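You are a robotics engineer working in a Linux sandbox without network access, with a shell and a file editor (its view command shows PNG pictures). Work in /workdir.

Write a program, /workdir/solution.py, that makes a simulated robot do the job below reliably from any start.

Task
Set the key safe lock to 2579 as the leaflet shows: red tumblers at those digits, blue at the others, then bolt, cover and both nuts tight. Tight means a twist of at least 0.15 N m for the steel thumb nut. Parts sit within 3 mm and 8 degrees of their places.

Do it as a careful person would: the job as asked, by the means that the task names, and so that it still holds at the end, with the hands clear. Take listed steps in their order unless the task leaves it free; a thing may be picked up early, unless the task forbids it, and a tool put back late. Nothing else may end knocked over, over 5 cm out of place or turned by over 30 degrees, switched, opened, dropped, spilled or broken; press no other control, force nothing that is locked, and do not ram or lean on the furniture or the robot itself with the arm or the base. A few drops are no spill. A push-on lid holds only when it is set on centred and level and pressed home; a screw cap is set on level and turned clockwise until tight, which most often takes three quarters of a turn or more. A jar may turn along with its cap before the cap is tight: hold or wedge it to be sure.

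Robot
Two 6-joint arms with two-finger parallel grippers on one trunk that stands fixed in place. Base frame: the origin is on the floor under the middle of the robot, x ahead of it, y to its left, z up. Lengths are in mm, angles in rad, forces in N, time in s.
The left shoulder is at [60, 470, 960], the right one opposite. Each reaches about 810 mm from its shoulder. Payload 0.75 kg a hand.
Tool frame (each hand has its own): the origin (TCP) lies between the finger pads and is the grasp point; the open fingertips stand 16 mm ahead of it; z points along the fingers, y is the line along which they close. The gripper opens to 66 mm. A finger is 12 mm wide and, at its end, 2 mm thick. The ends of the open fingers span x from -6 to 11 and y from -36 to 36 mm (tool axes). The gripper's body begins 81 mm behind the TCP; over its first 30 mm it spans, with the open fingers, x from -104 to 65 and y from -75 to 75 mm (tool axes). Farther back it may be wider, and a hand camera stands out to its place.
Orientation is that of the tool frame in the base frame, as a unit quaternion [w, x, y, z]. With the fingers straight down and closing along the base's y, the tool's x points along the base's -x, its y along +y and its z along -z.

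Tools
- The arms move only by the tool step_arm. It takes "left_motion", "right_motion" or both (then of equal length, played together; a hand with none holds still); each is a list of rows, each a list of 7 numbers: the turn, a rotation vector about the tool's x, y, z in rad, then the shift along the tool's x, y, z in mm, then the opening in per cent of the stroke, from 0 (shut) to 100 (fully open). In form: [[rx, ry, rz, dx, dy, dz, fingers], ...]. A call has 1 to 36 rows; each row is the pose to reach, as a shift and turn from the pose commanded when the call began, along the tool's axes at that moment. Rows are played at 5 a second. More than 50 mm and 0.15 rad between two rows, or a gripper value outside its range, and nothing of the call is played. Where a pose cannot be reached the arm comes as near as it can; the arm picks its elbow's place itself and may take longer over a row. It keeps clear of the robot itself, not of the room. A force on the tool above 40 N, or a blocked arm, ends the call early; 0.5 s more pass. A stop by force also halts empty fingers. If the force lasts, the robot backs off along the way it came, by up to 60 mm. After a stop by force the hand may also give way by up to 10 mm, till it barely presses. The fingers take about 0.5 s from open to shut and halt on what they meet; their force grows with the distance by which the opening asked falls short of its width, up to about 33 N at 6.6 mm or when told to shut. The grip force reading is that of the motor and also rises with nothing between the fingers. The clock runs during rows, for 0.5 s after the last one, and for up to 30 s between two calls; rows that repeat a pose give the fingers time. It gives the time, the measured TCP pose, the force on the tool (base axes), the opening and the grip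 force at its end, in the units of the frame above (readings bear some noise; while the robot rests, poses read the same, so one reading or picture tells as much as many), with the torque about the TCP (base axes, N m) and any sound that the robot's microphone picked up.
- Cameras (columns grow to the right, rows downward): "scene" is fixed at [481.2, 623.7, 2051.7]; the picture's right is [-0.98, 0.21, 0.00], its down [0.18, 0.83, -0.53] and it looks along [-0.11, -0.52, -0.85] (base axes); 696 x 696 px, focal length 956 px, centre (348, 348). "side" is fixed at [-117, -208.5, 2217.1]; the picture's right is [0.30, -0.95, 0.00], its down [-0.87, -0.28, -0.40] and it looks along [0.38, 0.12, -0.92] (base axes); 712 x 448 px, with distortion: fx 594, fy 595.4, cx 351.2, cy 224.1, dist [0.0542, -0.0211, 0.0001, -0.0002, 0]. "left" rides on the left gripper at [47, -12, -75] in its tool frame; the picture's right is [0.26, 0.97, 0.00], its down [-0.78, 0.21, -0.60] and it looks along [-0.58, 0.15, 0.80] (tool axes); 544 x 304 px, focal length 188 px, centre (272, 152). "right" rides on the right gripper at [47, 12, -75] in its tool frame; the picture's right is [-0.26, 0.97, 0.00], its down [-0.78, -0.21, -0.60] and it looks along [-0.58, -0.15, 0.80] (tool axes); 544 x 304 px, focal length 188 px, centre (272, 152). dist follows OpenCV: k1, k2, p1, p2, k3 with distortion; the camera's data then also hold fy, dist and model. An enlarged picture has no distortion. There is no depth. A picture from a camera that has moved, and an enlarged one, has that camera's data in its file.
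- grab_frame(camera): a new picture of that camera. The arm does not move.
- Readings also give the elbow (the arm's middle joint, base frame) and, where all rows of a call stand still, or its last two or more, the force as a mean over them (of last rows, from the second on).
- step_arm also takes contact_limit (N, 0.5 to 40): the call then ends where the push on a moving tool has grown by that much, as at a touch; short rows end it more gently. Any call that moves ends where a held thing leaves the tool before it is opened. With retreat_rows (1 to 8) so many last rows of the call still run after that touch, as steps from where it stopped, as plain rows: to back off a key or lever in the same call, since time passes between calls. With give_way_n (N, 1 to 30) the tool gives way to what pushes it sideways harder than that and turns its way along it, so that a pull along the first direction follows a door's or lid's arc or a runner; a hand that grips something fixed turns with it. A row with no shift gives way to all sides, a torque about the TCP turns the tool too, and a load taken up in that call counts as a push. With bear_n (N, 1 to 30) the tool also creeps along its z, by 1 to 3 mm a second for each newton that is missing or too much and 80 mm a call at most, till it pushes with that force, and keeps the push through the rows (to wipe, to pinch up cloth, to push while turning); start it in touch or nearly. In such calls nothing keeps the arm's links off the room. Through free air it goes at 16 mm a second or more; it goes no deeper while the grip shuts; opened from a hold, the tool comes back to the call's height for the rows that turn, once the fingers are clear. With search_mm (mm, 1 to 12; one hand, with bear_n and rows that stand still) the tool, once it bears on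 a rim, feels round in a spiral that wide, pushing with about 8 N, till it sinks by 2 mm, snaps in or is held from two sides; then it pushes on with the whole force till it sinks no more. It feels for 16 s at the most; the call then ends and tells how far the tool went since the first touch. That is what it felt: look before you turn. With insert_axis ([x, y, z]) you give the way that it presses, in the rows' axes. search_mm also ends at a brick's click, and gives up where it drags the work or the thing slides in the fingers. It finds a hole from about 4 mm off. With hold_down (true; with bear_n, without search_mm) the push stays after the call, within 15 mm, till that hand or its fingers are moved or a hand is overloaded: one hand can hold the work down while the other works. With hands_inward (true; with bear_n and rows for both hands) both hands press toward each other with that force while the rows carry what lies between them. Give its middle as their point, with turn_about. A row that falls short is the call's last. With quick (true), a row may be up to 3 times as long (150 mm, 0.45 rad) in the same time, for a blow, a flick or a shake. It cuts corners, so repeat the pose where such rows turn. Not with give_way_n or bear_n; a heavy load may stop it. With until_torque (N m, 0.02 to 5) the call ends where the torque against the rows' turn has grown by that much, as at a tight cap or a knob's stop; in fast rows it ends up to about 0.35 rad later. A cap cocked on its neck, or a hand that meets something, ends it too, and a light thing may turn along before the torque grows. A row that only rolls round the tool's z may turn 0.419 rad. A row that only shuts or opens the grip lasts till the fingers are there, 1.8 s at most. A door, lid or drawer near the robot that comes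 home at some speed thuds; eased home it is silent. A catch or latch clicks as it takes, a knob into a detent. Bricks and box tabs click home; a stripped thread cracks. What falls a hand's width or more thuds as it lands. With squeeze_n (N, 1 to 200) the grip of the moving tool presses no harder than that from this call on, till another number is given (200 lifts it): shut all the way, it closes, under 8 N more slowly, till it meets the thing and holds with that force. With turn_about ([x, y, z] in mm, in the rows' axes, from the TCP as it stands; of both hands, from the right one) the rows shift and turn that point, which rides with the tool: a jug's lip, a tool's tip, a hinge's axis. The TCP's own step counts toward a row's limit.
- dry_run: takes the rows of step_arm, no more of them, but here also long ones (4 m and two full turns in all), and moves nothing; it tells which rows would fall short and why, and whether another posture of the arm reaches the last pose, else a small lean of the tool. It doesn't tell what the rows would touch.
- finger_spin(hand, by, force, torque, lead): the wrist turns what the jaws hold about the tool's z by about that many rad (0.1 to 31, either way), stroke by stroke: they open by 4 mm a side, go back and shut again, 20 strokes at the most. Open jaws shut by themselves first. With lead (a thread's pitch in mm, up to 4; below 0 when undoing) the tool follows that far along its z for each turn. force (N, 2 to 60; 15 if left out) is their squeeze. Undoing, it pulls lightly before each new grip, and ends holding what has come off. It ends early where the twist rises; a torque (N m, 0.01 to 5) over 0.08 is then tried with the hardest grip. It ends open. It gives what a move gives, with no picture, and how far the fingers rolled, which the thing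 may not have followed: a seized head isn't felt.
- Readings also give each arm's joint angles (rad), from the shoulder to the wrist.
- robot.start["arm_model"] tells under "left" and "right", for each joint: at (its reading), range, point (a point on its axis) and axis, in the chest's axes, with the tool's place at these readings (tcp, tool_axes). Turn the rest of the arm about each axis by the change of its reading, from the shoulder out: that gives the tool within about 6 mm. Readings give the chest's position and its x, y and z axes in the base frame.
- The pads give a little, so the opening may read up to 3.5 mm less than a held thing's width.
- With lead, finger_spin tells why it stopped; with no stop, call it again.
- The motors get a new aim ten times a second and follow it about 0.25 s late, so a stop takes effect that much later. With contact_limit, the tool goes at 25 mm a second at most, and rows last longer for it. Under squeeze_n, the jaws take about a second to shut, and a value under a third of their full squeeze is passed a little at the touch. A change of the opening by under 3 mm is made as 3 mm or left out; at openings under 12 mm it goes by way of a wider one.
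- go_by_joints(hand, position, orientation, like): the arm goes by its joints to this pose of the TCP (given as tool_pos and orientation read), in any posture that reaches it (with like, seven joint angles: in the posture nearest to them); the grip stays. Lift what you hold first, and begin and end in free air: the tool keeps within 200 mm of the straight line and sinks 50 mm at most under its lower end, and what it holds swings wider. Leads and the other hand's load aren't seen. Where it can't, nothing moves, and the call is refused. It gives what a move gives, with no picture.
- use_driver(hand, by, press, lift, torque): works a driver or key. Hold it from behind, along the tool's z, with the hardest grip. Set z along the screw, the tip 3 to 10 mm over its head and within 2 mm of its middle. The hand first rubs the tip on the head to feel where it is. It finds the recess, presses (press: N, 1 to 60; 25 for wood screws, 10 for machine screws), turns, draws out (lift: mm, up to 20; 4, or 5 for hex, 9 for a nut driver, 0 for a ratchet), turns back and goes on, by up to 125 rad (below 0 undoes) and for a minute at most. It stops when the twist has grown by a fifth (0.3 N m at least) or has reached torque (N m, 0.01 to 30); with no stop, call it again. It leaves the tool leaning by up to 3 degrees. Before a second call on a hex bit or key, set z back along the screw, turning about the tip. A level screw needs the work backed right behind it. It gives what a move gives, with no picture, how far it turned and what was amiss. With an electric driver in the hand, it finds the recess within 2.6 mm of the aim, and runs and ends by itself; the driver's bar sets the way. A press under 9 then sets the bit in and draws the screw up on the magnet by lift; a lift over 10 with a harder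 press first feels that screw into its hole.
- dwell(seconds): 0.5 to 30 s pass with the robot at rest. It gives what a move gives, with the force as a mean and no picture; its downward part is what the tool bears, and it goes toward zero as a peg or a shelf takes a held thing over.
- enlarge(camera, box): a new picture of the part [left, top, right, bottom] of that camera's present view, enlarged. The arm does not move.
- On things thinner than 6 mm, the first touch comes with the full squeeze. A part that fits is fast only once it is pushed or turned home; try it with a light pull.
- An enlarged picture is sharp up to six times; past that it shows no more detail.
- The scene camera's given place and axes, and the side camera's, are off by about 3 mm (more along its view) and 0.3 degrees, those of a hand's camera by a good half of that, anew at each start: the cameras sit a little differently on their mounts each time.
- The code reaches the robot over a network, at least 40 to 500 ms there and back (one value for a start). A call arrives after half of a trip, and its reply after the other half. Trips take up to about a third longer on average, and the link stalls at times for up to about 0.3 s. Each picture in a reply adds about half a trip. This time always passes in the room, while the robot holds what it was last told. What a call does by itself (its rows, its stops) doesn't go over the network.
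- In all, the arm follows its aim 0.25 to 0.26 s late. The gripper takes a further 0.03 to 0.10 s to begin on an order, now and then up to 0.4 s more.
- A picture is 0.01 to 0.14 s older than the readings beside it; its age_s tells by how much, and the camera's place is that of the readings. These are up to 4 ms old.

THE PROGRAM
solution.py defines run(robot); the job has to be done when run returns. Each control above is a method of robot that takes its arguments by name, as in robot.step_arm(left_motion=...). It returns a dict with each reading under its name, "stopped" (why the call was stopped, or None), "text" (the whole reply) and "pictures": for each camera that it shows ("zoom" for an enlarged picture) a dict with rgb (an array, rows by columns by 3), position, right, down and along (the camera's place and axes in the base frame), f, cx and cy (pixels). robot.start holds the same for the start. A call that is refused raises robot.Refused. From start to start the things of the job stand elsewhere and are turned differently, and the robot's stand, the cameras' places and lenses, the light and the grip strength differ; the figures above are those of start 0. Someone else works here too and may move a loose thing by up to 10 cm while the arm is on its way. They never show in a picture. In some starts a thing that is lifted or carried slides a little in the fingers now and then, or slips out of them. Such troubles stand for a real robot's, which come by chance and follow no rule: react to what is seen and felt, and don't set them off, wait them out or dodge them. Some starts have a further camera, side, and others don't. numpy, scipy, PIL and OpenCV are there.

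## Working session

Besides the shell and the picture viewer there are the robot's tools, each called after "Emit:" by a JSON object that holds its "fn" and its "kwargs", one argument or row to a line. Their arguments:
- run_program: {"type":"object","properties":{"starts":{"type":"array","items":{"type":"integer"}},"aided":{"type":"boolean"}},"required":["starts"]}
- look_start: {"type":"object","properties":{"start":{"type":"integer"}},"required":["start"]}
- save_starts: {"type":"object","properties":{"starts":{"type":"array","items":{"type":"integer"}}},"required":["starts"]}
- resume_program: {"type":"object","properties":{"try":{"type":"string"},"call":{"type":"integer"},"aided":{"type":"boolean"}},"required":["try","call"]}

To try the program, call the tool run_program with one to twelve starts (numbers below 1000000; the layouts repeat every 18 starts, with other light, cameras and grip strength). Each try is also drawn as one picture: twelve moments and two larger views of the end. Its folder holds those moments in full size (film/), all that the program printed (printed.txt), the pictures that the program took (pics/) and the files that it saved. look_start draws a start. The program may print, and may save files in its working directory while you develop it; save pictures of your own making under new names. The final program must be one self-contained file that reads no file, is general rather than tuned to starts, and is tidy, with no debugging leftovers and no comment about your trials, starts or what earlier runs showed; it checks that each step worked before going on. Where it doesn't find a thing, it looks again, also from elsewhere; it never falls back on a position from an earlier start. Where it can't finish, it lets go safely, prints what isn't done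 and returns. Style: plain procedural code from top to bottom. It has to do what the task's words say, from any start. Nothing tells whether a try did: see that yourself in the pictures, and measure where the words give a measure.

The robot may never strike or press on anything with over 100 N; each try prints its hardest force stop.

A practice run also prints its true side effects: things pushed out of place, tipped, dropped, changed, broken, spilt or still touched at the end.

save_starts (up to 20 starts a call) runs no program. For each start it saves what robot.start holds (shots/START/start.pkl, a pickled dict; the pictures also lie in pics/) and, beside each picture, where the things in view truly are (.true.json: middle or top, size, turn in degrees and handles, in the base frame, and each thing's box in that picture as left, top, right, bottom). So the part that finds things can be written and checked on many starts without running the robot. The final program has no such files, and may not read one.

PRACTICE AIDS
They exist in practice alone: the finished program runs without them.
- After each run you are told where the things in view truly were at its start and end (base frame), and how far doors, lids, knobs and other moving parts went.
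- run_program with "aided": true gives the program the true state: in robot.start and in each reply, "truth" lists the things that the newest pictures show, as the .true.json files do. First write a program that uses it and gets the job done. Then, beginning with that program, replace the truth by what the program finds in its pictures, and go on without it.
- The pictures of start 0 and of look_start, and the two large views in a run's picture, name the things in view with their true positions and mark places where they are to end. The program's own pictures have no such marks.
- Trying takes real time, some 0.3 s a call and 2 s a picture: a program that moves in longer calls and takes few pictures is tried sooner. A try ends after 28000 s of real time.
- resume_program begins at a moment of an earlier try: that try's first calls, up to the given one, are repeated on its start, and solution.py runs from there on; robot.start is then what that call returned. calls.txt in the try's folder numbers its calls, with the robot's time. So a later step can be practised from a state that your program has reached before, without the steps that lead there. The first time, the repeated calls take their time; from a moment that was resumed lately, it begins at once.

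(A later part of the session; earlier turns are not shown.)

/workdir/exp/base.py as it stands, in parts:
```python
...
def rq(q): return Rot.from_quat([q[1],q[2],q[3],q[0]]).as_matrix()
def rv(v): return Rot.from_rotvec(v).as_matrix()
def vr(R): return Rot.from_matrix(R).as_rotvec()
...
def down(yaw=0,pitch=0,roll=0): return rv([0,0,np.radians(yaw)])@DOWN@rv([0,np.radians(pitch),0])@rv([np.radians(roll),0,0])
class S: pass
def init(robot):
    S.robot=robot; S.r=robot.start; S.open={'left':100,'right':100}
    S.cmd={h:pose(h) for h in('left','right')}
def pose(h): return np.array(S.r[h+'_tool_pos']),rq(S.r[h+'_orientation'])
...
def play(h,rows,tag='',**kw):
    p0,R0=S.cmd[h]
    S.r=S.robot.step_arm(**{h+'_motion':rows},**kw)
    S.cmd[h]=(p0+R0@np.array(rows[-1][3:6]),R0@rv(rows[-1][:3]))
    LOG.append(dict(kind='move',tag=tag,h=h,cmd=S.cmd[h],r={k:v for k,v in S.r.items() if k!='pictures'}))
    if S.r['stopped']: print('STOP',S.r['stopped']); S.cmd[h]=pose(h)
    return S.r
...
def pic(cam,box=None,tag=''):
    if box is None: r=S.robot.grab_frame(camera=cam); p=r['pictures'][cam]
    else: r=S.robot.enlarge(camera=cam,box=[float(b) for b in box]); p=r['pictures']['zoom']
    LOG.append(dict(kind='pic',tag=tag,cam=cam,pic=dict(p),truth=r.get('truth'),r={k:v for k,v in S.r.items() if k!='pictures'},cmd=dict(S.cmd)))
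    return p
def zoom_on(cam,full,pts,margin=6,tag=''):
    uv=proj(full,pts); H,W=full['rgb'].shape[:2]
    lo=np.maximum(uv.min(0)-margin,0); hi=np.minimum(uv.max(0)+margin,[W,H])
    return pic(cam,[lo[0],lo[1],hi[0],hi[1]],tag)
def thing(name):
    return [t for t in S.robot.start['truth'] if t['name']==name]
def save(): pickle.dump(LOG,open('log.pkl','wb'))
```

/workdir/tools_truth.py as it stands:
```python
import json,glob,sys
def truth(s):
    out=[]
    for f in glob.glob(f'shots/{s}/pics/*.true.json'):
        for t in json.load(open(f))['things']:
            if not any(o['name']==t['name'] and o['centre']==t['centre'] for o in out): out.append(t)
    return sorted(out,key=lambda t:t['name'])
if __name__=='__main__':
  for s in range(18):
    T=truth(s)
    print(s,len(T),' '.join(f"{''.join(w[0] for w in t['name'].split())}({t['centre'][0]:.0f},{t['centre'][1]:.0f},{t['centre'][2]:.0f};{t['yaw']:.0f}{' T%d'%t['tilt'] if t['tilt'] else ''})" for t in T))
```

```bash
cd /workdir; python3 -c "
import pickle
L=pickle.load(open('runs/004_start0/log.pkl','rb'))
for e in L[:5]:
    if e['kind']=='move':
        print({k:v for k,v in e['r'].items() if k not in('truth','text') and (k.startswith(e['h']) or not k.startswith(('left_','right_')))})
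"
cat > tools_reach.py <<'E'
from tools_truth import truth
import numpy as np
for s in range(18):
    T=truth(s)
    D=[t for t in T if t['name']=='key safe door']
    D=np.array(D[0]['centre'][:2]) if D else np.array([373,4.])
    r=lambda p,h:int(np.hypot(p[0]-60,p[1]-h*470))
    print(s,D,'slots R',r(D+[14,57],-1),r(D+[14,-33],-1),'L',r(D+[14,57],1),r(D+[14,-33],1),'studs R',r(D+[0,75],-1),r(D+[0,-50],-1),'L',r(D+[0,75],1),'| tum',' '.join(f"{r(t['centre'],1)}/{r(t['centre'],-1)}" for t in T if t['name'].endswith('tumbler')))
E
python3 tools_reach.py
```

```text
{'stopped': None, 'time': 3.6, 'right_tool_pos': [302.5, -470.6, 1144.3], 'right_orientation': [-0.009, 0.002, 1.0, 0.006], 'right_wrist_force': [1.3, 0.3, -7.6], 'right_wrist_torque': [-0.1, -0.4, -0.05], 'right_opening': 65.9, 'right_grasp_force': 0.0, 'right_joint angles': [-0.012, -0.335, 0.0, 1.632, 0.012, 1.864, -0.007], 'right_elbow': [16.9, -469.0, 1263.0], "right joints allow a turn about the tool's z of": [2.967, -2.967], 'chest position': [-0.1, 0.1, 960.0], 'chest axes': [[1.0, 0.0, 0.0], [0.0, 1.0, 0.0], [0.0, 0.0, 1.0]]}
{'stopped': None, 'time': 6.9, 'left_tool_pos': [302.9, 400.1, 1148.3], 'left_orientation': [-0.003, -0.002, 1.0, -0.004], 'left_wrist_force': [10.6, -4.4, 6.3], 'left_wrist_torque': [-0.02, -0.41, 0.07], 'left_opening': 65.9, 'left_grasp_force': 0.1, 'left_joint angles': [0.272, -0.309, 0.0, 1.595, 0.01, 1.861, 0.278], 'left_elbow': [27.2, 479.0, 1264.2], "left joints allow a turn about the tool's z of": [3.316, -2.793], 'chest position': [-0.1, 0.1, 960.0], 'chest axes': [[1.0, 0.0, 0.0], [0.0, 1.0, 0.0], [0.0, 0.0, 1.0]]}
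{'stopped': None, 'time': 10.6, 'left_tool_pos': [358.2, 64.0, 1098.7], 'left_orientation': [0.0, 0.001, 1.0, -0.004], 'left_wrist_force': [-4.6, 6.5, -1.2], 'left_wrist_torque': [-0.36, -0.18, -0.08], 'left_opening': 65.9, 'left_grasp_force': 0.0, 'left_joint angles': [0.935, 0.761, 0.0, 0.237, 0.007, 2.136, 0.937], 'left_elbow': [208.1, 268.9, 1136.1], 'left hand out of reach, approached as far as the arm can': 'row 15 (row 15: the arm is stretched; short by 20.0 mm and 0.0 rad)', "left joints allow a turn about the tool's z of": [3.84, -2.094], 'chest position': [-0.1, 0.1, 960.0], 'chest axes': [[1.0, 0.0, 0.0], [0.0, 1.0, 0.0], [0.0, 0.0, 1.0]]}
0 [ 423. -146.] slots R 535 476 L 674 750 studs R 539 454 L 651 | tum 584/516 559/542 435/741 597/677 536/611 562/724 598/844 429/662 593/611 521/563
1 [ 373. -196.] slots R 465 406 L 691 771 studs R 468 384 L 668 | tum 645/563 615/501 404/677 621/741 519/525 587/618 544/696 521/572 604/541 407/642
2 [373. -96.] slots R 541 472 L 604 682 studs R 547 450 L 582 | tum 549/592 547/485 389/723 518/697 477/569 491/740 536/790 433/622 542/516 328/726
3 [373. -96.] slots R 541 472 L 604 682 studs R 547 450 L 582 | tum 527/574 550/495 357/739 515/680 516/544 439/701 487/709 396/642 537/647 382/708
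4 [423. -46.] slots R 611 543 L 593 665 studs R 617 521 L 571 | tum 550/729 508/575 361/758 521/888 497/645 521/745 460/830 580/690 439/668 380/775
5 [473.   4.] slots R 681 613 L 591 656 studs R 687 591 L 568 | tum 586/758 492/642 355/848 549/823 467/675 560/795 511/886 370/814 526/762 430/733
6 [ 373. -146.] slots R 502 437 L 647 726 studs R 507 415 L 625 | tum 474/573 553/514 390/653 513/702 516/551 508/639 488/752 429/616 569/551 447/623
7 [ 373. -146.] slots R 502 437 L 647 726 studs R 507 415 L 625 | tum 563/657 531/509 379/717 505/765 450/602 508/639 541/814 390/674 562/582 333/771
8 [373.   4.] slots R 623 549 L 523 596 studs R 631 527 L 500 | tum 428/853 344/712 276/802 425/808 391/722 405/772 461/935 323/754 449/711 246/890
9 [ 373. -196.] slots R 465 406 L 691 771 studs R 468 384 L 668 | tum 575/569 528/510 383/668 403/638 479/554 548/597 619/692 521/572 621/425 555/669
10 [ 373. -196.] slots R 465 406 L 691 771 studs R 468 384 L 668 | tum 575/569 573/464 415/664 551/663 555/498 632/553 597/682 531/504 632/515 473/562
11 [ 373. -196.] slots R 465 406 L 691 771 studs R 468 384 L 668 | tum 621/494 757/319 465/578 521/626 675/386 548/597 495/655 550/492 577/476 509/534
12 [ 373. -196.] slots R 465 406 L 691 771 studs R 468 384 L 668 | tum 575/569 594/484 436/618 468/687 590/430 554/687 527/711 521/572 604/541 447/682
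13 [473. -96.] slots R 606 546 L 664 735 studs R 610 524 L 641 | tum 567/709 519/620 394/753 638/671 603/640 550/782 506/792 553/592 621/736 486/667
14 [ 423. -146.] slots R 535 476 L 674 750 studs R 539 454 L 651 | tum 567/639 596/479 507/573 415/750 536/611 620/641 538/793 480/608 655/437 438/659
15 [ 423. -296.] slots R 442 402 L 803 883 studs R 440 383 L 780 | tum 758/534 622/471 497/634 656/662 587/502 658/549 652/717 566/532 666/434 529/562
16 [ 373. -146.] slots R 502 437 L 647 726 studs R 507 415 L 625 | tum 507/634 515/531 401/706 484/735 477/612 483/663 588/619 451/643 605/581 425/675
17 [ 473. -146.] slots R 572 516 L 703 776 studs R 574 495 L 680 | tum 601/669 616/532 457/700 607/748 506/622 578/696 589/780 539/598 626/643 519/659
```

```bash
cd /workdir; cat > exp/kin.py <<'E'
UPPER=np.hypot(300,60); BEND=np.arctan2(60,300); FORE=300.; HAND=200.
def RZ(a): c,s=np.cos(a),np.sin(a); return np.array([[c,-s,0],[s,c,0],[0,0,1]])
def RY(a): c,s=np.cos(a),np.sin(a); return np.array([[c,0,s],[0,1,0],[-s,0,c]])
def RX(a): c,s=np.cos(a),np.sin(a); return np.array([[1,0,0],[0,c,-s],[0,s,c]])
SIDE={'left':-1,'right':1}
def shoulder(h): return np.array([60.,-470*SIDE[h],960])
def fk(h,q):
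    s=SIDE[h]
    R=RZ(s*q[0])
    p=shoulder(h)+R@RY(q[1])@np.array([60.,0,300])
    R=R@RY(q[1]+q[2]); p=p+R[:,2]*FORE
    R=R@RZ(s*q[3])@RY(q[4])@RZ(s*q[5])
    return p+R[:,2]*HAND,R
def joints(r,h): q=r[h+'_joint angles']; return np.array([q[0],q[1]]+list(q[3:]))
LO=np.array([-3.054,-1.815,0.035,-3.054,-1.833,-3.054]); HI=np.array([3.054,1.222,3.107,3.054,2.199,3.054])
def ik(h,p,R):
    s=SIDE[h]
    w=np.array(p,float)-R[:,2]*HAND-shoulder(h)
    d=np.linalg.norm(w); c=(d*d-UPPER**2-FORE**2)/(2*UPPER*FORE)
    if c>1: return None
    e=np.arccos(c); a=np.arctan2(w[1],w[0])
    q1=np.arctan2(np.hypot(w[0],w[1]),w[2])-np.arctan2(FORE*np.sin(e),UPPER+FORE*c)-BEND
    q2=e+BEND
    M=(RZ(a)@RY(q1+q2)).T@R
    return np.array([s*a,q1,q2,s*np.arctan2(M[1,2],M[0,2]),np.arccos(M[2,2]),s*np.arctan2(M[2,1],-M[2,0])])
def jac(h,q):
    p,R=fk(h,q); J=np.zeros((6,6))
    for i in range(6):
        d=np.zeros(6); d[i]=1e-5; p2,R2=fk(h,q+d); J[:3,i]=(p2-p)/1e-5; J[3:,i]=vr(R2@R.T)/1e-5
    return J
E
cat exp/base.py exp/kin.py > lib0.py; python3 -c "
from lib0 import *
import pickle
np.set_printoptions(suppress=True,precision=3,linewidth=200)
L=pickle.load(open('runs/004_start0/log.pkl','rb'))
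for e in L[:40:6]:
  for h in('left','right'):
    r=e['r']; q=joints(r,h); p,R=fk(h,q); R2=rq(r[h+'_orientation'])
    print(h,p-r[h+'_tool_pos'],np.degrees(vr(R@R2.T)),ik(h,r[h+'_tool_pos'],R2)-q)
"

```

```text
left [ 0.151 -0.088 -0.33 ] [ 0.045  0.007 -0.   ] [ 0.    -0.001  0.     0.    -0.     0.   ]
right [ 0.484 -0.018 -0.083] [-0.016  0.074  0.136] [-0.    -0.002  0.002  0.    -0.001  0.002]
left [-0.012 -0.378 -1.142] [ 0.144  0.207 -0.089] [ 0.    -0.006  0.006 -0.001 -0.004  0.001]
right [ 0.602 -0.049 -0.46 ] [-0.02   0.011  0.056] [-0.    -0.002 -0.     0.     0.002  0.001]
left [ 0.018 -0.083 -0.499] [ 0.078  0.077 -0.054] [ 0.    -0.002  0.002 -0.    -0.002  0.001]
right [-0.17   0.063 -0.27 ] [-0.02   0.126  0.058] [-0.001 -0.001 -0.     0.    -0.001  0.001]
left [-0.197 -0.761 -0.122] [ 0.002 -0.02  -0.068] [-0.001 -0.002  0.004  0.    -0.001 -0.   ]
right [ 0.264 -0.143  0.206] [0.088 0.123 0.092] [ 0.002 -0.002  0.003 -0.002 -0.003  0.003]
left [ 0.408 -0.195 -1.738] [ 0.002  0.173 -0.054] [ 0.001 -0.003 -0.    -0.002  0.002  0.002]
right [ 0.077  0.16  -0.051] [0.087 0.065 0.092] [ 0.001 -0.001  0.001 -0.002 -0.001  0.002]
left [-0.265 -0.716  0.291] [-0.063  0.091 -0.047] [-0.001 -0.002  0.005 -0.002 -0.003  0.   ]
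right [ 0.177  0.16  -0.251] [0.087 0.18  0.092] [ 0.001 -0.002  0.001 -0.002 -0.002  0.002]
left [ 0.068 -0.721 -0.674] [-0.039  0.015 -0.103] [-0.001 -0.002  0.002 -0.001  0.001  0.001]
right [ 0.277  0.16  -0.451] [-0.027  0.18   0.093] [-0.001 -0.002  0.     0.001 -0.001  0.001]
```

```bash
cd /workdir; cat >> exp/kin.py <<'E'
def goq(h,q,tag='',hold=0,step=30,turn=0.12,fing=None):
    q0=ik(h,*S.cmd[h]) if h not in S.__dict__.get('q',{}) else S.q[h]
    if fing is not None: S.open[h]=fing
    n=1
    while True:
        P=[fk(h,q0+(q-q0)*k/n) for k in range(n+1)]
        if all(np.linalg.norm(a[0]-b[0])<step and np.linalg.norm(vr(a[1].T@b[1]))<turn for a,b in zip(P,P[1:])): break
        n+=1
    P=P[1:]+[P[-1]]*hold
    for i in range(0,len(P),20):
        p0,R0=S.cmd[h]
        rows=[list(map(float,vr(R0.T@R)))+list(map(float,R0.T@(p-p0)))+[S.open[h]] for p,R in P[i:i+20]]
        play(h,rows,tag)
        if any('reach' in k for k in S.r): print('SHORT',[(k,S.r[k]) for k in S.r if 'reach' in k])
def qnow(h): return ik(h,*pose(h))
E
cat > exp/e2.py <<'E'
def run(robot):
    init(robot)
    D=np.array(thing('key safe door')[0]['centre']); D[2]=930
    goq('left',ik('left',[300,400,1150],down()))
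    goq('right',ik('right',[300,-470,1150],down()))
    sc=robot.start['pictures']['scene']
    cs=np.array([D+[a*48,b*100,c] for a in(-1,1) for b in(-1,1) for c in(-25,35)])
    zoom_on('scene',sc,cs,tag='scene_door')
    h='right'
    q0=ik(h,[D[0]-20,D[1],1020],down())
    goq(h,q0,hold=2)
    for j in range(6):
        for k in [.005,.01,.02,.03,.04,.05,.06,.055,.05,.04,.03,.02,.01,0,-.01,0]:
            q=q0.copy(); q[j]+=k
            goq(h,q,tag=f'j{j}')
    rng=np.random.default_rng(1)
    for h,n in(('right',26),('left',12)):
      cnt=0
      while cnt<n:
        yaw=rng.uniform(-170,170); 
        tilt=rv(np.r_[rng.normal(0,.3,2),0])
        R=tilt@down(yaw)
        p=D+[rng.uniform(-150,-10),rng.uniform(-220,220) if h=='right' else rng.uniform(100,350),rng.uniform(80,160)]
        q=ik(h,p,R)
        if q is None or q[2]<.45 or np.any(q<LO+.1) or np.any(q>HI-.1): continue
        if R[0,2]<-.2: continue
        c=p+R@np.array([47,12*SIDE[h],-75]); al=R@np.array([-.58,-.15*SIDE[h],.8])
        v=D-c; v/=np.linalg.norm(v); vt=R.T@v
        if vt@np.array([-.3,0,.95])<.9: continue
        goq(h,q,hold=2); cnt+=1
        f=pic(h,tag='full')
        cs2=np.array([D+[a*48,b*100,c] for a in(-1,1) for b in(-1,1) for c in(0,)])
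        try: zoom_on(h,f,cs2,margin=12,tag='door')
        except Exception as e: print(e)
      goq(h,ik(h,[300,-470*SIDE[h],1150],down()))
    save()
E
cat exp/base.py exp/kin.py exp/e2.py > solution.py
```

```text
(no output)
```

Emit:
{"fn": "run_program", "kwargs": {
  "starts": [1],
  "aided": true
}}

```text
start 1: the program ran to its end; ended at 303 s after 230 calls; force stops 0; side effects: none; picture: runs/005_start1/film.png
truly, at the start (base frame, mm): blue tumbler middle [439.0, -53.0, 919.0], turned -64.0 degrees; red tumbler middle [460.0, 100.0, 919.0], turned 131.0 degrees; blue tumbler middle [359.0, -68.0, 919.0], turned 0.0 degrees; blue tumbler middle [316.0, 157.0, 919.0], turned -126.0 degrees; red tumbler middle [339.0, 30.0, 925.0], turned -90.0 degrees; blue tumbler middle [549.0, 87.0, 919.0], turned -103.0 degrees; red tumbler middle [387.0, -38.0, 925.0], turned -90.0 degrees; blue tumbler middle [288.0, 3.0, 919.0], turned -153.0 degrees; red tumbler middle [287.0, 131.0, 919.0], turned 142.0 degrees; blue tumbler middle [438.0, 20.0, 919.0], turned -111.0 degrees; brass latch bolt middle [297.0, -489.0, 919.0], turned -67.0 degrees; black lock cover middle [369.0, -445.0, 920.0], turned -85.0 degrees; steel thumb nut middle [292.0, -228.0, 912.0], turned 114.0 degrees; steel thumb nut middle [274.0, -407.0, 912.0], turned -175.0 degrees; key safe door middle [373.0, -196.0, 934.0], turned -90.0 degrees; tumbler block middle [363.0, 30.0, 912.0], turned -90.0 degrees
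truly, at the end (base frame, mm): blue tumbler middle [439.0, -53.0, 919.0], turned -64.0 degrees; red tumbler middle [460.0, 100.0, 919.0], turned 131.0 degrees; blue tumbler middle [359.0, -68.0, 919.0], turned 0.0 degrees; blue tumbler middle [316.0, 157.0, 919.0], turned -126.0 degrees; red tumbler middle [339.0, 30.0, 925.0], turned -90.0 degrees; blue tumbler middle [549.0, 87.0, 919.0], turned -103.0 degrees; red tumbler middle [387.0, -38.0, 925.0], turned -90.0 degrees; blue tumbler middle [288.0, 3.0, 919.0], turned -153.0 degrees; red tumbler middle [287.0, 131.0, 919.0], turned 142.0 degrees; blue tumbler middle [438.0, 20.0, 919.0], turned -111.0 degrees; brass latch bolt middle [297.0, -489.0, 919.0], turned -67.0 degrees; black lock cover middle [369.0, -445.0, 920.0], turned -85.0 degrees; steel thumb nut middle [292.0, -228.0, 912.0], turned 114.0 degrees; steel thumb nut middle [274.0, -407.0, 912.0], turned -175.0 degrees; rubber grommet middle [300.0, -583.0, 910.0], turned -90.0 degrees; red push cap middle [353.0, -583.0, 911.0], turned -90.0 degrees
```

```bash
cd /workdir; d=$(ls -d runs/* | tail -1); echo $d; cat exp/base.py exp/kin.py > lib0.py; python3 -c "
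from lib0 import *
import pickle
np.set_printoptions(suppress=True,precision=1,linewidth=200)
L=pickle.load(open('$d/log.pkl','rb'))
q0=None
for e in L:
  if e['kind']=='move' and e['tag'].startswith('j'):
    h=e['h'];r=e['r']; q=ik(h,r[h+'_tool_pos'],rq(r[h+'_orientation'])); qc=ik(h,*e['cmd'])
    if q0 is None: q0=qc.copy(); q0[0]-=.005
    j=int(e['tag'][1]); tau=jac(h,q).T@np.r_[np.array(r[h+'_wrist_force'])/1000,r[h+'_wrist_torque']]
    print(e['tag'],'%5.1f'%((qc-q0)[j]*1000),'err',' '.join('%6.1f'%v for v in (q-qc)*1000),'tau',' '.join('%5.2f'%v for v in tau))
"
```

```text
runs/005_start1
j0   5.0 err   -4.5  -12.9   23.0    1.5  -11.4   -1.6 tau -0.02  0.73  2.09  0.04  1.27  0.03
j0  10.0 err   -5.0  -13.2   20.6    1.6  -11.7   -1.2 tau -0.34  1.63  4.72 -0.16  2.36 -0.00
j0  20.0 err   -4.7  -12.5   15.7    1.6  -10.2    1.2 tau -0.17  1.26  4.30 -0.03  2.21 -0.00
j0  30.0 err   -0.1   -9.6    9.2    0.1   -5.2    5.9 tau  0.19  1.19  4.45  0.03  2.35  0.02
j0  40.0 err   -0.5   -9.7    8.6    0.1   -4.6    1.5 tau -0.43  0.80  3.37 -0.12  1.70  0.00
j0  50.0 err   -0.1  -10.2    9.4   -1.4   -6.2    4.1 tau -0.30 -0.48  0.71 -0.10  1.09 -0.02
j0  60.0 err    1.3   -8.1    6.1   -2.8   -3.7    5.5 tau -0.33 -0.54  0.69 -0.21  0.94  0.03
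j0  55.0 err    1.3   -9.1    7.8    1.5   -5.8   -3.8 tau -0.02  0.11  1.89 -0.12  1.38  0.02
j0  50.0 err    5.2   -8.2    7.0   -2.8   -4.5    1.5 tau  0.41  0.97  4.17  0.30  2.23  0.01
j0  40.0 err   -0.5   -9.7    8.0    1.5   -5.3   -0.7 tau  0.42 -0.02  1.81  0.08  1.42 -0.03
j0  30.0 err    5.6   -8.4    5.9   -2.8   -3.2    1.8 tau  0.22  0.20  3.00  0.18  1.75 -0.02
j0  20.0 err    0.2   -8.4    6.9    0.1   -4.2   -5.9 tau  0.33  0.18  1.95  0.21  1.22  0.00
j0  10.0 err    1.5   -8.0    5.7    3.0   -3.3   -2.8 tau  0.38  0.41  2.50  0.08  1.62 -0.02
j0  -0.0 err    4.4   -8.2    6.3    0.2   -3.8    0.4 tau  0.46  0.96  4.35  0.33  2.33  0.06
j0 -10.0 err    4.7   -6.6    3.6   -1.2   -4.0    0.8 tau -0.02  0.50  2.77 -0.09  1.51 -0.01
j0  -0.0 err    1.8   -6.4    4.6   -2.7   -3.9    2.1 tau -0.32  0.53  2.43 -0.09  1.30 -0.04
j1   5.0 err    2.0  -10.5    5.7   -1.3   -4.5    2.1 tau -0.06  0.26  2.87 -0.11  1.75 -0.01
j1  10.0 err    2.7  -14.0    4.7   -2.8   -3.6    3.0 tau  0.09 -0.13  1.78 -0.04  1.44 -0.01
j1  20.0 err    2.1  -10.5    4.6   -0.4   -2.8    2.2 tau  0.50  0.39  3.03  0.23  1.93 -0.03
j1  30.0 err    2.1   -6.5    0.3    0.6    3.1    2.0 tau  0.17  1.43  5.02  0.14  2.58  0.04
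j1  40.0 err    2.4  -13.5    1.9    0.5    1.3    4.4 tau  0.31 -0.52  0.85  0.05  1.20 -0.02
j1  50.0 err    2.1  -11.7    2.0    1.6   -0.7    4.0 tau -0.26  0.05  1.94 -0.10  1.36 -0.00
j1  60.0 err    2.0  -10.2    0.6    1.3    0.6    3.9 tau  0.05  0.52  3.10  0.07  1.76 -0.01
j1  55.0 err    1.3   -5.7    1.0    2.6    2.1    1.0 tau  0.07  1.01  3.36  0.05  1.68 -0.02
j1  50.0 err    1.3   -0.7    1.0    2.6    2.1    1.0 tau  0.22  0.17  0.50  0.10  0.35 -0.01
j1  40.0 err    3.0    9.7    0.1   -0.1    2.5    5.0 tau -0.28  1.22  1.56 -0.07  0.57 -0.01
j1  30.0 err    3.6   18.8    0.6   -1.5    1.5    3.7 tau -0.21  1.68  0.18 -0.06 -0.79 -0.00
j1  20.0 err    2.8   23.6    0.4    0.0    2.8    4.8 tau  0.23  1.59 -0.42  0.03 -1.35  0.01
j1  10.0 err    3.7   25.6   -1.7   -1.1    5.6    5.8 tau  0.25  2.09  0.56  0.02 -0.98 -0.01
j1  -0.0 err    3.3   22.8   -2.2   -0.7    2.0    5.3 tau  0.02  1.36 -1.21  0.00 -1.43 -0.03
j1 -10.0 err    3.7   27.0   -1.4   -0.5    1.4    5.7 tau  0.43  2.02  0.58  0.10 -0.93 -0.02
j1  -0.0 err    3.1   14.6   -0.9   -0.3   -2.4    5.1 tau  0.16 -0.22 -3.51  0.14 -2.12 -0.00
j2   5.0 err    2.6   15.8   -7.5    1.0   -0.5    4.5 tau -0.07 -0.13 -2.50 -0.11 -1.80  0.01
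j2  10.0 err    2.7   13.8   -4.1    0.9   -1.3    4.6 tau -0.09 -0.06 -2.45  0.03 -2.04  0.02
j2  20.0 err    3.6   14.0   -2.7   -0.9   -0.2    5.7 tau  0.22 -0.47 -4.37  0.17 -2.83  0.02
j2  30.0 err    1.6   14.4   -8.8    1.7    1.2    5.4 tau  0.10 -0.13 -3.68  0.08 -2.92 -0.00
j2  40.0 err    3.3   13.4   -7.0    0.1    0.3    7.3 tau  0.17 -0.34 -4.26  0.14 -2.88  0.03
j2  50.0 err    1.9   13.6   -6.1    2.4    3.3    3.6 tau  0.09 -0.63 -4.33  0.06 -2.74 -0.01
j2  60.0 err    3.0   12.6   -2.0    0.7    0.2    4.9 tau  0.18 -0.99 -4.97  0.11 -3.00 -0.00
j2  55.0 err    3.0   12.6    3.3    0.7   -0.1    4.9 tau -0.22  0.16 -3.76 -0.02 -2.46  0.03
j2  50.0 err    3.0   12.6    8.0    0.7    0.2    4.9 tau  0.06  2.57  2.99  0.12  0.56 -0.01
j2  40.0 err    1.8   11.9    7.2    1.0    0.3    3.7 tau  0.33  2.09  2.78  0.13  0.60  0.05
j2  30.0 err    1.3   12.2   10.9    1.2    0.7    3.2 tau  0.27  2.43  2.71  0.07  0.48  0.02
j2  20.0 err    1.0   12.5    8.7   -2.8    2.5    5.3 tau  0.09  2.31  2.96  0.12  0.93  0.02
j2  10.0 err    1.0   10.7   10.8    0.4    1.0    5.0 tau  0.03  2.37  2.67 -0.02  0.70  0.01
j2   0.0 err    1.1   11.7    4.1    0.9    2.6    5.0 tau -0.45  2.25  3.30 -0.28  0.88  0.00
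j2 -10.0 err    2.1   10.6    9.8    1.1   -0.5    6.0 tau  0.05  1.98  2.60 -0.08  0.96 -0.01
j2   0.0 err    1.8   11.3   -3.5   -1.7    2.0    6.0 tau -0.16  0.48 -1.00 -0.06 -0.87 -0.00
j3   5.0 err    1.1   11.3   -3.8   -3.9    2.5    5.0 tau -0.19  0.24 -1.47 -0.18 -1.29 -0.02
j3  10.0 err    0.9   10.2   -1.0    2.5    1.0    3.7 tau  0.06 -0.95 -4.44  0.01 -2.39  0.04
j3  20.0 err    2.1   10.3    2.6   -7.5   -2.6    4.9 tau  0.26 -1.10 -4.32  0.03 -2.25 -0.03
j3  30.0 err    2.8   10.3    2.5   -6.1   -2.1    4.4 tau -0.48  0.22 -1.23 -0.34 -1.01  0.01
j3  40.0 err    2.6    9.5    3.4   -3.3   -3.3    4.9 tau  0.13 -0.61 -3.88  0.05 -2.21 -0.03
j3  50.0 err    3.0    9.9    2.5   -2.0   -2.5    4.1 tau -0.14 -0.26 -2.76 -0.04 -1.58  0.02
j3  60.0 err    3.4   10.0    3.2   -0.6   -2.9    3.3 tau  0.08 -0.15 -2.88  0.08 -1.71  0.03
j3  55.0 err    2.1    7.8    5.7    3.0   -4.6    2.1 tau  0.22 -0.84 -3.69  0.31 -2.01  0.01
j3  50.0 err    1.6    8.6    5.1    3.7   -3.6    2.1 tau -0.09  0.01 -2.38  0.10 -1.56  0.03
j3  40.0 err    0.7    8.4    5.2    8.0   -3.6    1.8 tau  0.12 -0.26 -3.00  0.24 -1.85  0.01
j3  30.0 err    0.3    7.5    6.3    1.0   -4.4    5.1 tau -0.57 -0.64 -2.01 -0.18 -1.08 -0.01
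j3  20.0 err    1.2    7.8    6.8    5.3   -5.4    4.6 tau -0.04  1.54  0.57  0.03 -0.56  0.03
j3  10.0 err    1.2    7.7    5.5    1.0   -1.5    6.1 tau -0.54  2.15  3.72 -0.23  1.25 -0.00
j3   0.0 err    1.0    7.9    4.5    8.1   -0.8   -1.8 tau  0.08  1.20  0.88  0.16 -0.14  0.03
j3 -10.0 err   -0.2    7.2    5.1    6.8   -1.1   -3.9 tau  0.04 -0.43 -2.54  0.11 -1.31  0.02
j3   0.0 err    1.0    7.3    4.3   -7.5    0.9   -2.2 tau -0.08  1.49  2.02 -0.15  0.35 -0.06
j4   5.0 err    0.3    6.3    5.2   -6.1   -5.5   -3.1 tau -0.24  0.79  0.06 -0.23 -0.48 -0.05
j4  10.0 err    0.8    6.5    4.7    1.0   -8.4   -3.3 tau  0.53 -0.47 -2.67  0.21 -1.75  0.03
j4  20.0 err   -0.0    6.8    4.1   -0.9   -5.5   -3.9 tau -0.31  0.60 -0.13 -0.10 -0.73 -0.00
j4  30.0 err   -0.1    5.8    5.5   -1.0  -10.3    4.0 tau  0.12  0.66 -0.87  0.10 -1.32 -0.03
j4  40.0 err   -0.8    7.7    2.3   -0.0   -6.2    3.2 tau  0.12  0.68 -0.32  0.10 -0.96 -0.00
j4  50.0 err   -0.1    6.7    3.3   -0.3   -7.7    2.0 tau -0.41  0.84 -0.63 -0.17 -1.31 -0.03
j4  60.0 err    0.1    6.4    3.4   -0.6   -8.9    2.1 tau  0.17 -0.61 -3.40  0.11 -2.38 -0.00
j4  55.0 err   -0.3    6.5    3.8    0.7   -0.1    1.7 tau  0.07  0.73 -0.03  0.01 -0.56  0.04
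j4  50.0 err    0.4    5.9    4.2   -0.6    3.6    2.5 tau -0.09  0.99  0.68 -0.18 -0.03 -0.03
j4  40.0 err   -0.1    5.1    4.5   -0.4    5.5    1.9 tau  0.09  0.72  0.08  0.09 -0.00  0.02
j4  30.0 err   -0.3    5.8    3.2    0.0    4.8    3.7 tau -0.23  0.46  0.30 -0.06  0.29 -0.01
j4  20.0 err   -0.5    4.2    5.1    0.4    3.3    3.5 tau -0.22  0.57  0.08 -0.02  0.07 -0.01
j4  10.0 err   -0.4    5.6    3.1    0.6    8.2    3.5 tau -0.15  0.85  1.69 -0.02  1.07 -0.01
j4   0.0 err    0.1    7.1   -0.1   -0.4    7.1    4.2 tau -0.24  0.41 -0.07 -0.07  0.01 -0.02
j4 -10.0 err    0.6    5.0    3.0   -1.5    3.4    4.8 tau -0.12  0.33  0.52 -0.01  0.53 -0.03
j4   0.0 err    0.3    4.5    3.6   -0.0   -8.2    4.3 tau -0.45 -0.16 -1.92 -0.15 -1.61  0.02
j5   5.0 err    0.3    4.1    4.6   -0.0   -8.6   -0.7 tau -0.14 -0.37 -2.20 -0.00 -1.70 -0.03
j5  10.0 err    0.3    5.0    3.3   -0.1   -5.5    0.3 tau -0.19  0.71  0.57 -0.06 -0.28 -0.04
j5  20.0 err    0.4    4.3    4.0   -0.1   -5.4   -3.6 tau -0.51  0.20  0.52 -0.21 -0.04 -0.00
j5  30.0 err    0.4    5.6    1.2   -0.1   -1.1   -5.6 tau  0.23  0.62  0.94  0.15  0.04 -0.03
j5  40.0 err   -0.3    5.1    1.8   -0.1   -1.3   -8.3 tau  0.28 -0.71 -2.08  0.03 -0.82 -0.03
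j5  50.0 err   -0.7    4.2    3.1    1.4   -3.0   -6.8 tau  0.43 -0.72 -3.04  0.08 -1.52 -0.05
j5  60.0 err   -0.7    5.6    1.5    1.4   -0.0   -0.8 tau  0.10 -0.38 -1.21  0.08 -0.94 -0.00
j5  55.0 err   -1.9    4.1    4.2    2.8   -2.6    2.8 tau  0.05  0.16 -0.92 -0.03 -0.72  0.03
j5  50.0 err   -1.4    4.3    3.6    1.4   -0.8    2.4 tau -0.45  0.69  1.04 -0.18  0.07  0.05
j5  40.0 err   -1.9    4.5    3.3    4.2   -0.7    3.7 tau -0.14 -0.60 -2.90 -0.13 -1.48  0.04
j5  30.0 err    0.0    4.3    3.7   -1.5   -0.9    6.2 tau  0.02  0.37 -0.78 -0.04 -0.75  0.01
j5  20.0 err   -0.3    4.3    3.7    1.3   -0.8    5.6 tau -0.03 -0.15 -1.84 -0.08 -1.16  0.03
j5  10.0 err   -2.3    3.2    5.2    2.7   -2.6    3.5 tau  0.47  0.26 -0.71  0.18 -0.60  0.03
j5  -0.0 err   -1.7    3.4    4.9    2.7   -2.5    6.0 tau  0.19 -0.82 -3.12  0.05 -1.54  0.02
j5 -10.0 err   -0.3    3.8    4.6   -4.5   -1.5    4.2 tau -0.16  0.34 -0.28 -0.08 -0.56 -0.01
j5  -0.0 err   -0.8    4.1    4.2   -1.7   -1.3   -2.6 tau  0.08  0.13  0.16 -0.06  0.07 -0.05
```

```bash
cd /workdir; cat > tools_view.py <<'E'
import pickle,sys,numpy as np,cv2
from PIL import Image
def sheet(ims,cols,out='v/a.png',gamma=.75,labels=None,size=None):
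    if size: ims=[cv2.resize(i,size,interpolation=cv2.INTER_AREA) for i in ims]
    H=max(i.shape[0] for i in ims);W=max(i.shape[1] for i in ims)
    rows=(len(ims)+cols-1)//cols
    c=np.zeros((rows*H,cols*W,3),np.uint8)
    for k,i in enumerate(ims):
        i=np.ascontiguousarray((255*(i/255.)**gamma).astype(np.uint8))
        if labels: cv2.putText(i,str(labels[k]),(4,16),0,.55,(255,255,0),1,cv2.LINE_AA)
        c[k//cols*H:k//cols*H+i.shape[0],k%cols*W:k%cols*W+i.shape[1]]=i
    Image.fromarray(c).save(out)
E
python3 -c "
from tools_view import *
L=pickle.load(open('runs/005_start1/log.pkl','rb'))
P=[e for e in L if e['kind']=='pic']
sheet([e['pic']['rgb'] for e in P[1:13]],3)
sheet([cv2.resize(P[0]['pic']['rgb'],None,fx=1.4,fy=1.4,interpolation=cv2.INTER_CUBIC)],1,'v/b.png')
L=pickle.load(open('runs/004_start0/log.pkl','rb'))
P=[e for e in L if e['kind']=='pic']
sheet([e['pic']['rgb'] for e in P[-4:]],2,'v/c.png',gamma=.5)
"
```

```text
(no output)
```

View /workdir/v/a.png

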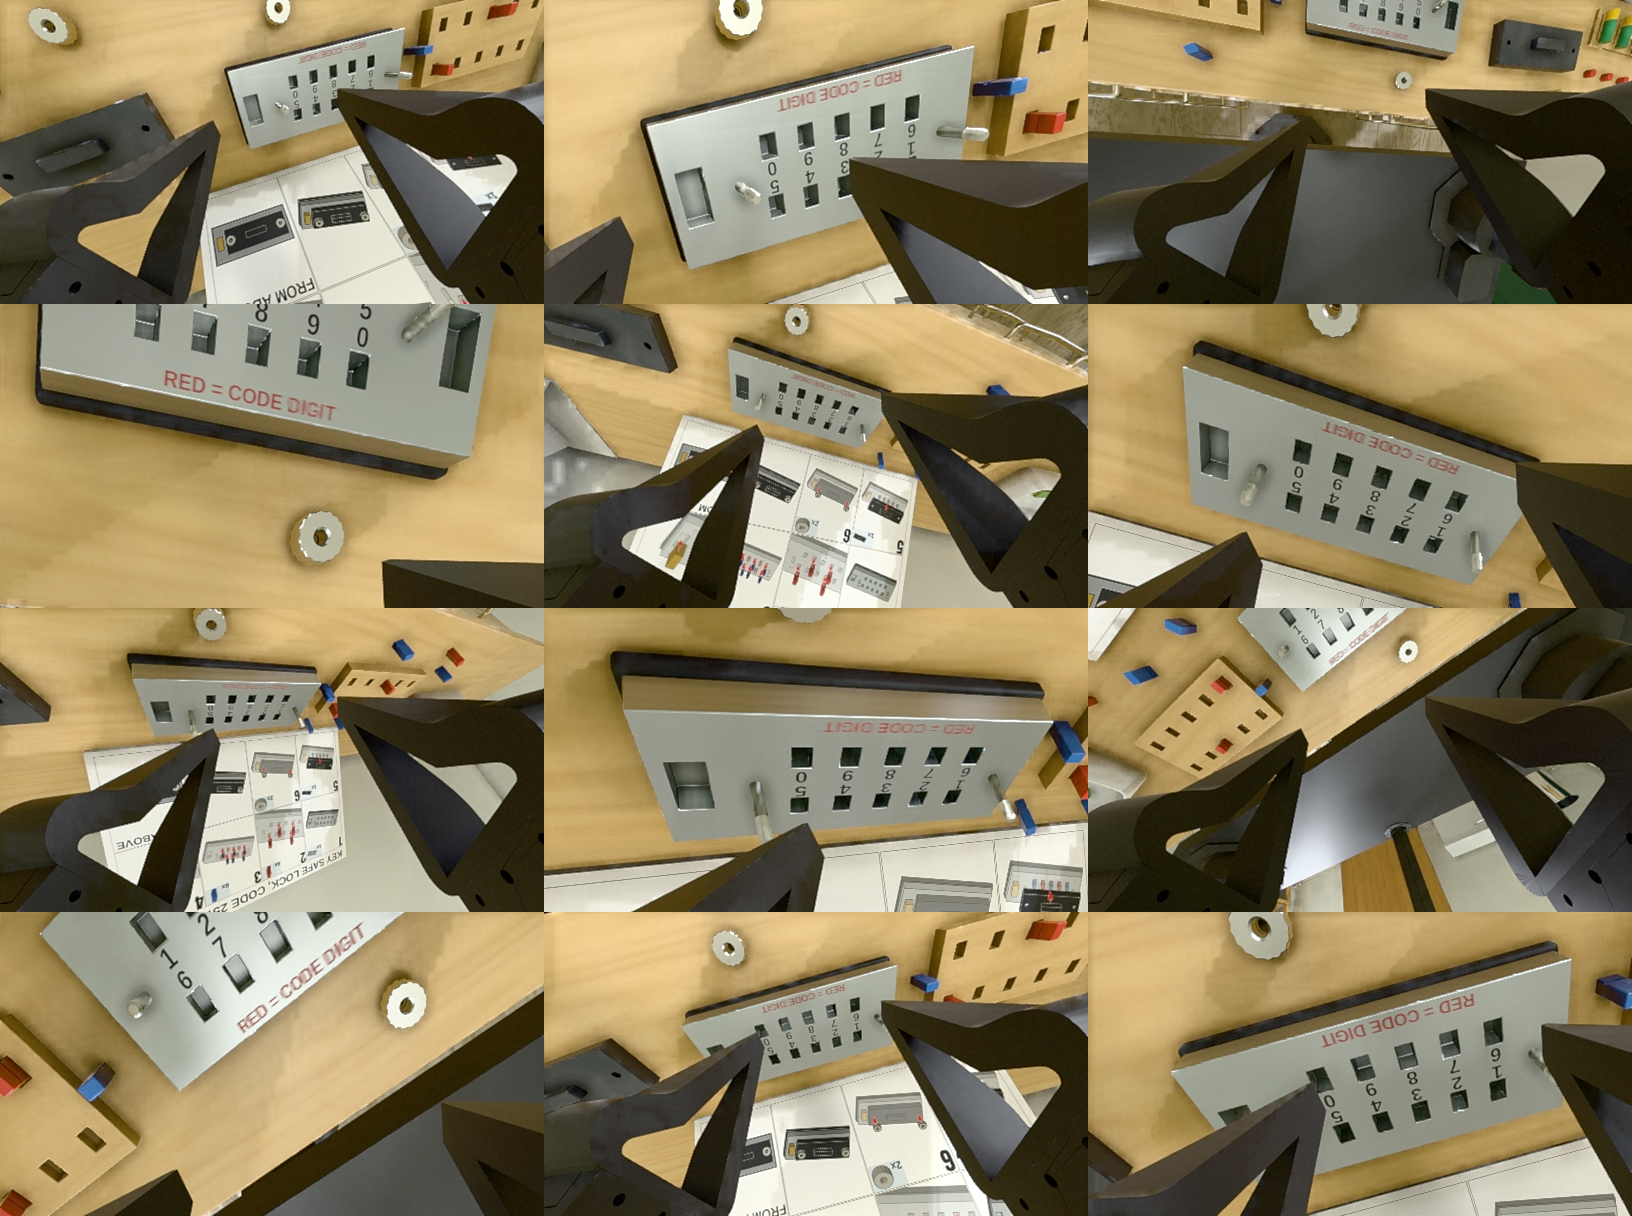

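View /workdir/v/b.png

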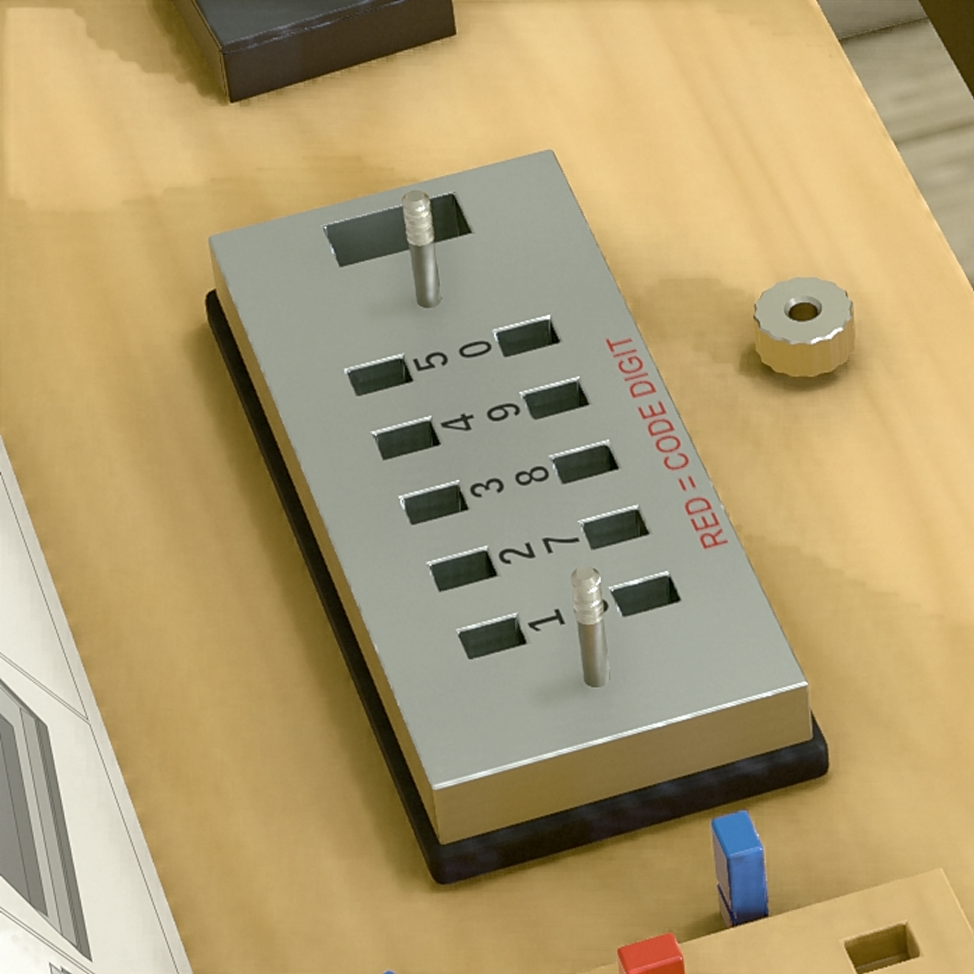

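View /workdir/v/c.png

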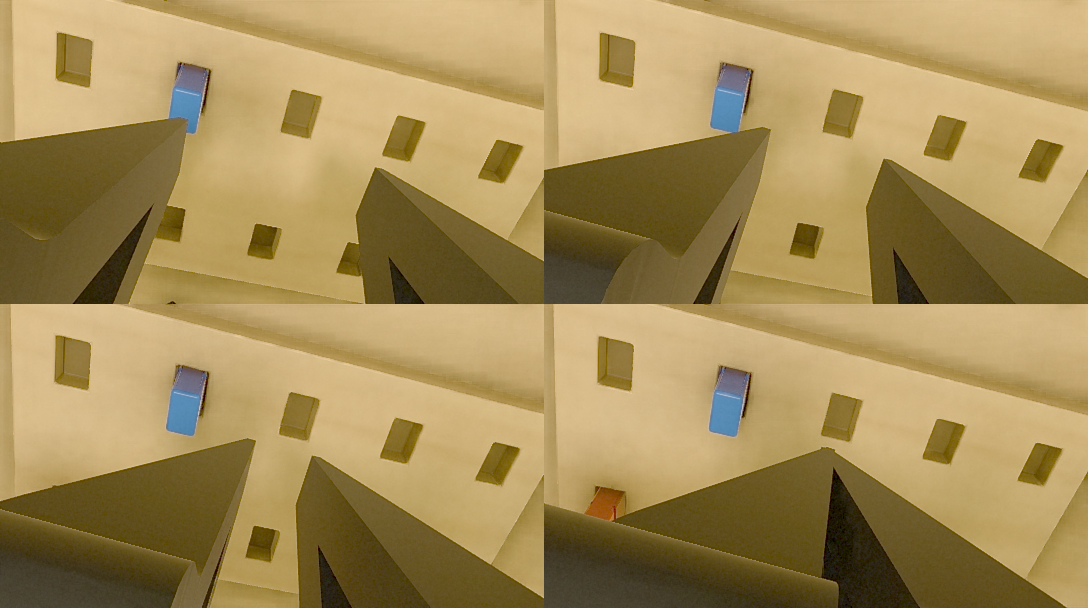

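```bash
cd /workdir; cat >> tools_view.py <<'E'
def proj(p,X):
    d=np.array(X,float)-p['position']
    return np.stack([p['cx']+p['f']*(d@p['right'])/(d@p['along']),p['cy']+p['f']*(d@p['down'])/(d@p['along'])],-1)
def unproj(p,uv,z):
    uv=np.array(uv,float)
    d=p['along']+((uv[...,:1]-p['cx'])*p['right']+(uv[...,1:]-p['cy'])*p['down'])/p['f']
    return p['position']+d*((z-p['position'][2])/d[...,2:])
def rect(p,c,z,hx,hy,s=8):
    # image: columns = -y, rows = -x
    ys=c[1]+hy-(np.arange(int(2*hy*s))+.5)/s; xs=c[0]+hx-(np.arange(int(2*hx*s))+.5)/s
    X=np.stack(np.broadcast_arrays(xs[:,None],ys[None,:],z),-1)
    uv=(proj(p,X)-.5).astype(np.float32)
    return cv2.remap(p['rgb'],uv[...,0],uv[...,1],cv2.INTER_CUBIC)
E
python3 -c "
from tools_view import *
np.set_printoptions(suppress=True,precision=2)
L=pickle.load(open('runs/005_start1/log.pkl','rb'))
P=[e for e in L if e['kind']=='pic']
p=P[0]['pic']
k=1.4
print('top corners',unproj(p,np.array([[209,240],[552,150],[808,682],[434,786]])/k,931))
# heights
for top,bot in (([434,786],[442,843]),([808,682],[811,738]),([586,574],[596,681]),([416,196],[428,302]),([434,786],[440,884])):
    T=unproj(p,np.array(top)/k,931)
    zs=np.arange(890,980,.1)
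    e=[np.linalg.norm(proj(p,[T[0],T[1],z])-np.array(bot)/k) for z in zs]
    print(zs[np.argmin(e)]-931,min(e))
print(unproj(p,np.array([[596,681],[428,302]])/k,931))
im=rect(p,[373,-196],931,55,105)
for y in range(-100,101,10): cv2.line(im,((105+y)*8,0),((105+y)*8,20),(255,0,0))
Image.fromarray(im).save('v/a.png')
"
```

```text
top corners [[ 408.11 -295.45  931.  ]
 [ 326.16 -296.85  931.  ]
 [ 326.06 -110.74  931.  ]
 [ 407.83 -110.78  931.  ]]
-17.399999999994634 0.2238503909359853
-17.099999999994566 0.7406019450365748
-32.89999999999816 1.014291235418387
-32.799999999998136 0.9611230583395413
-29.799999999997453 5.156370338943372
[[ 367.58 -127.59  931.  ]
 [ 367.49 -256.48  931.  ]]
```

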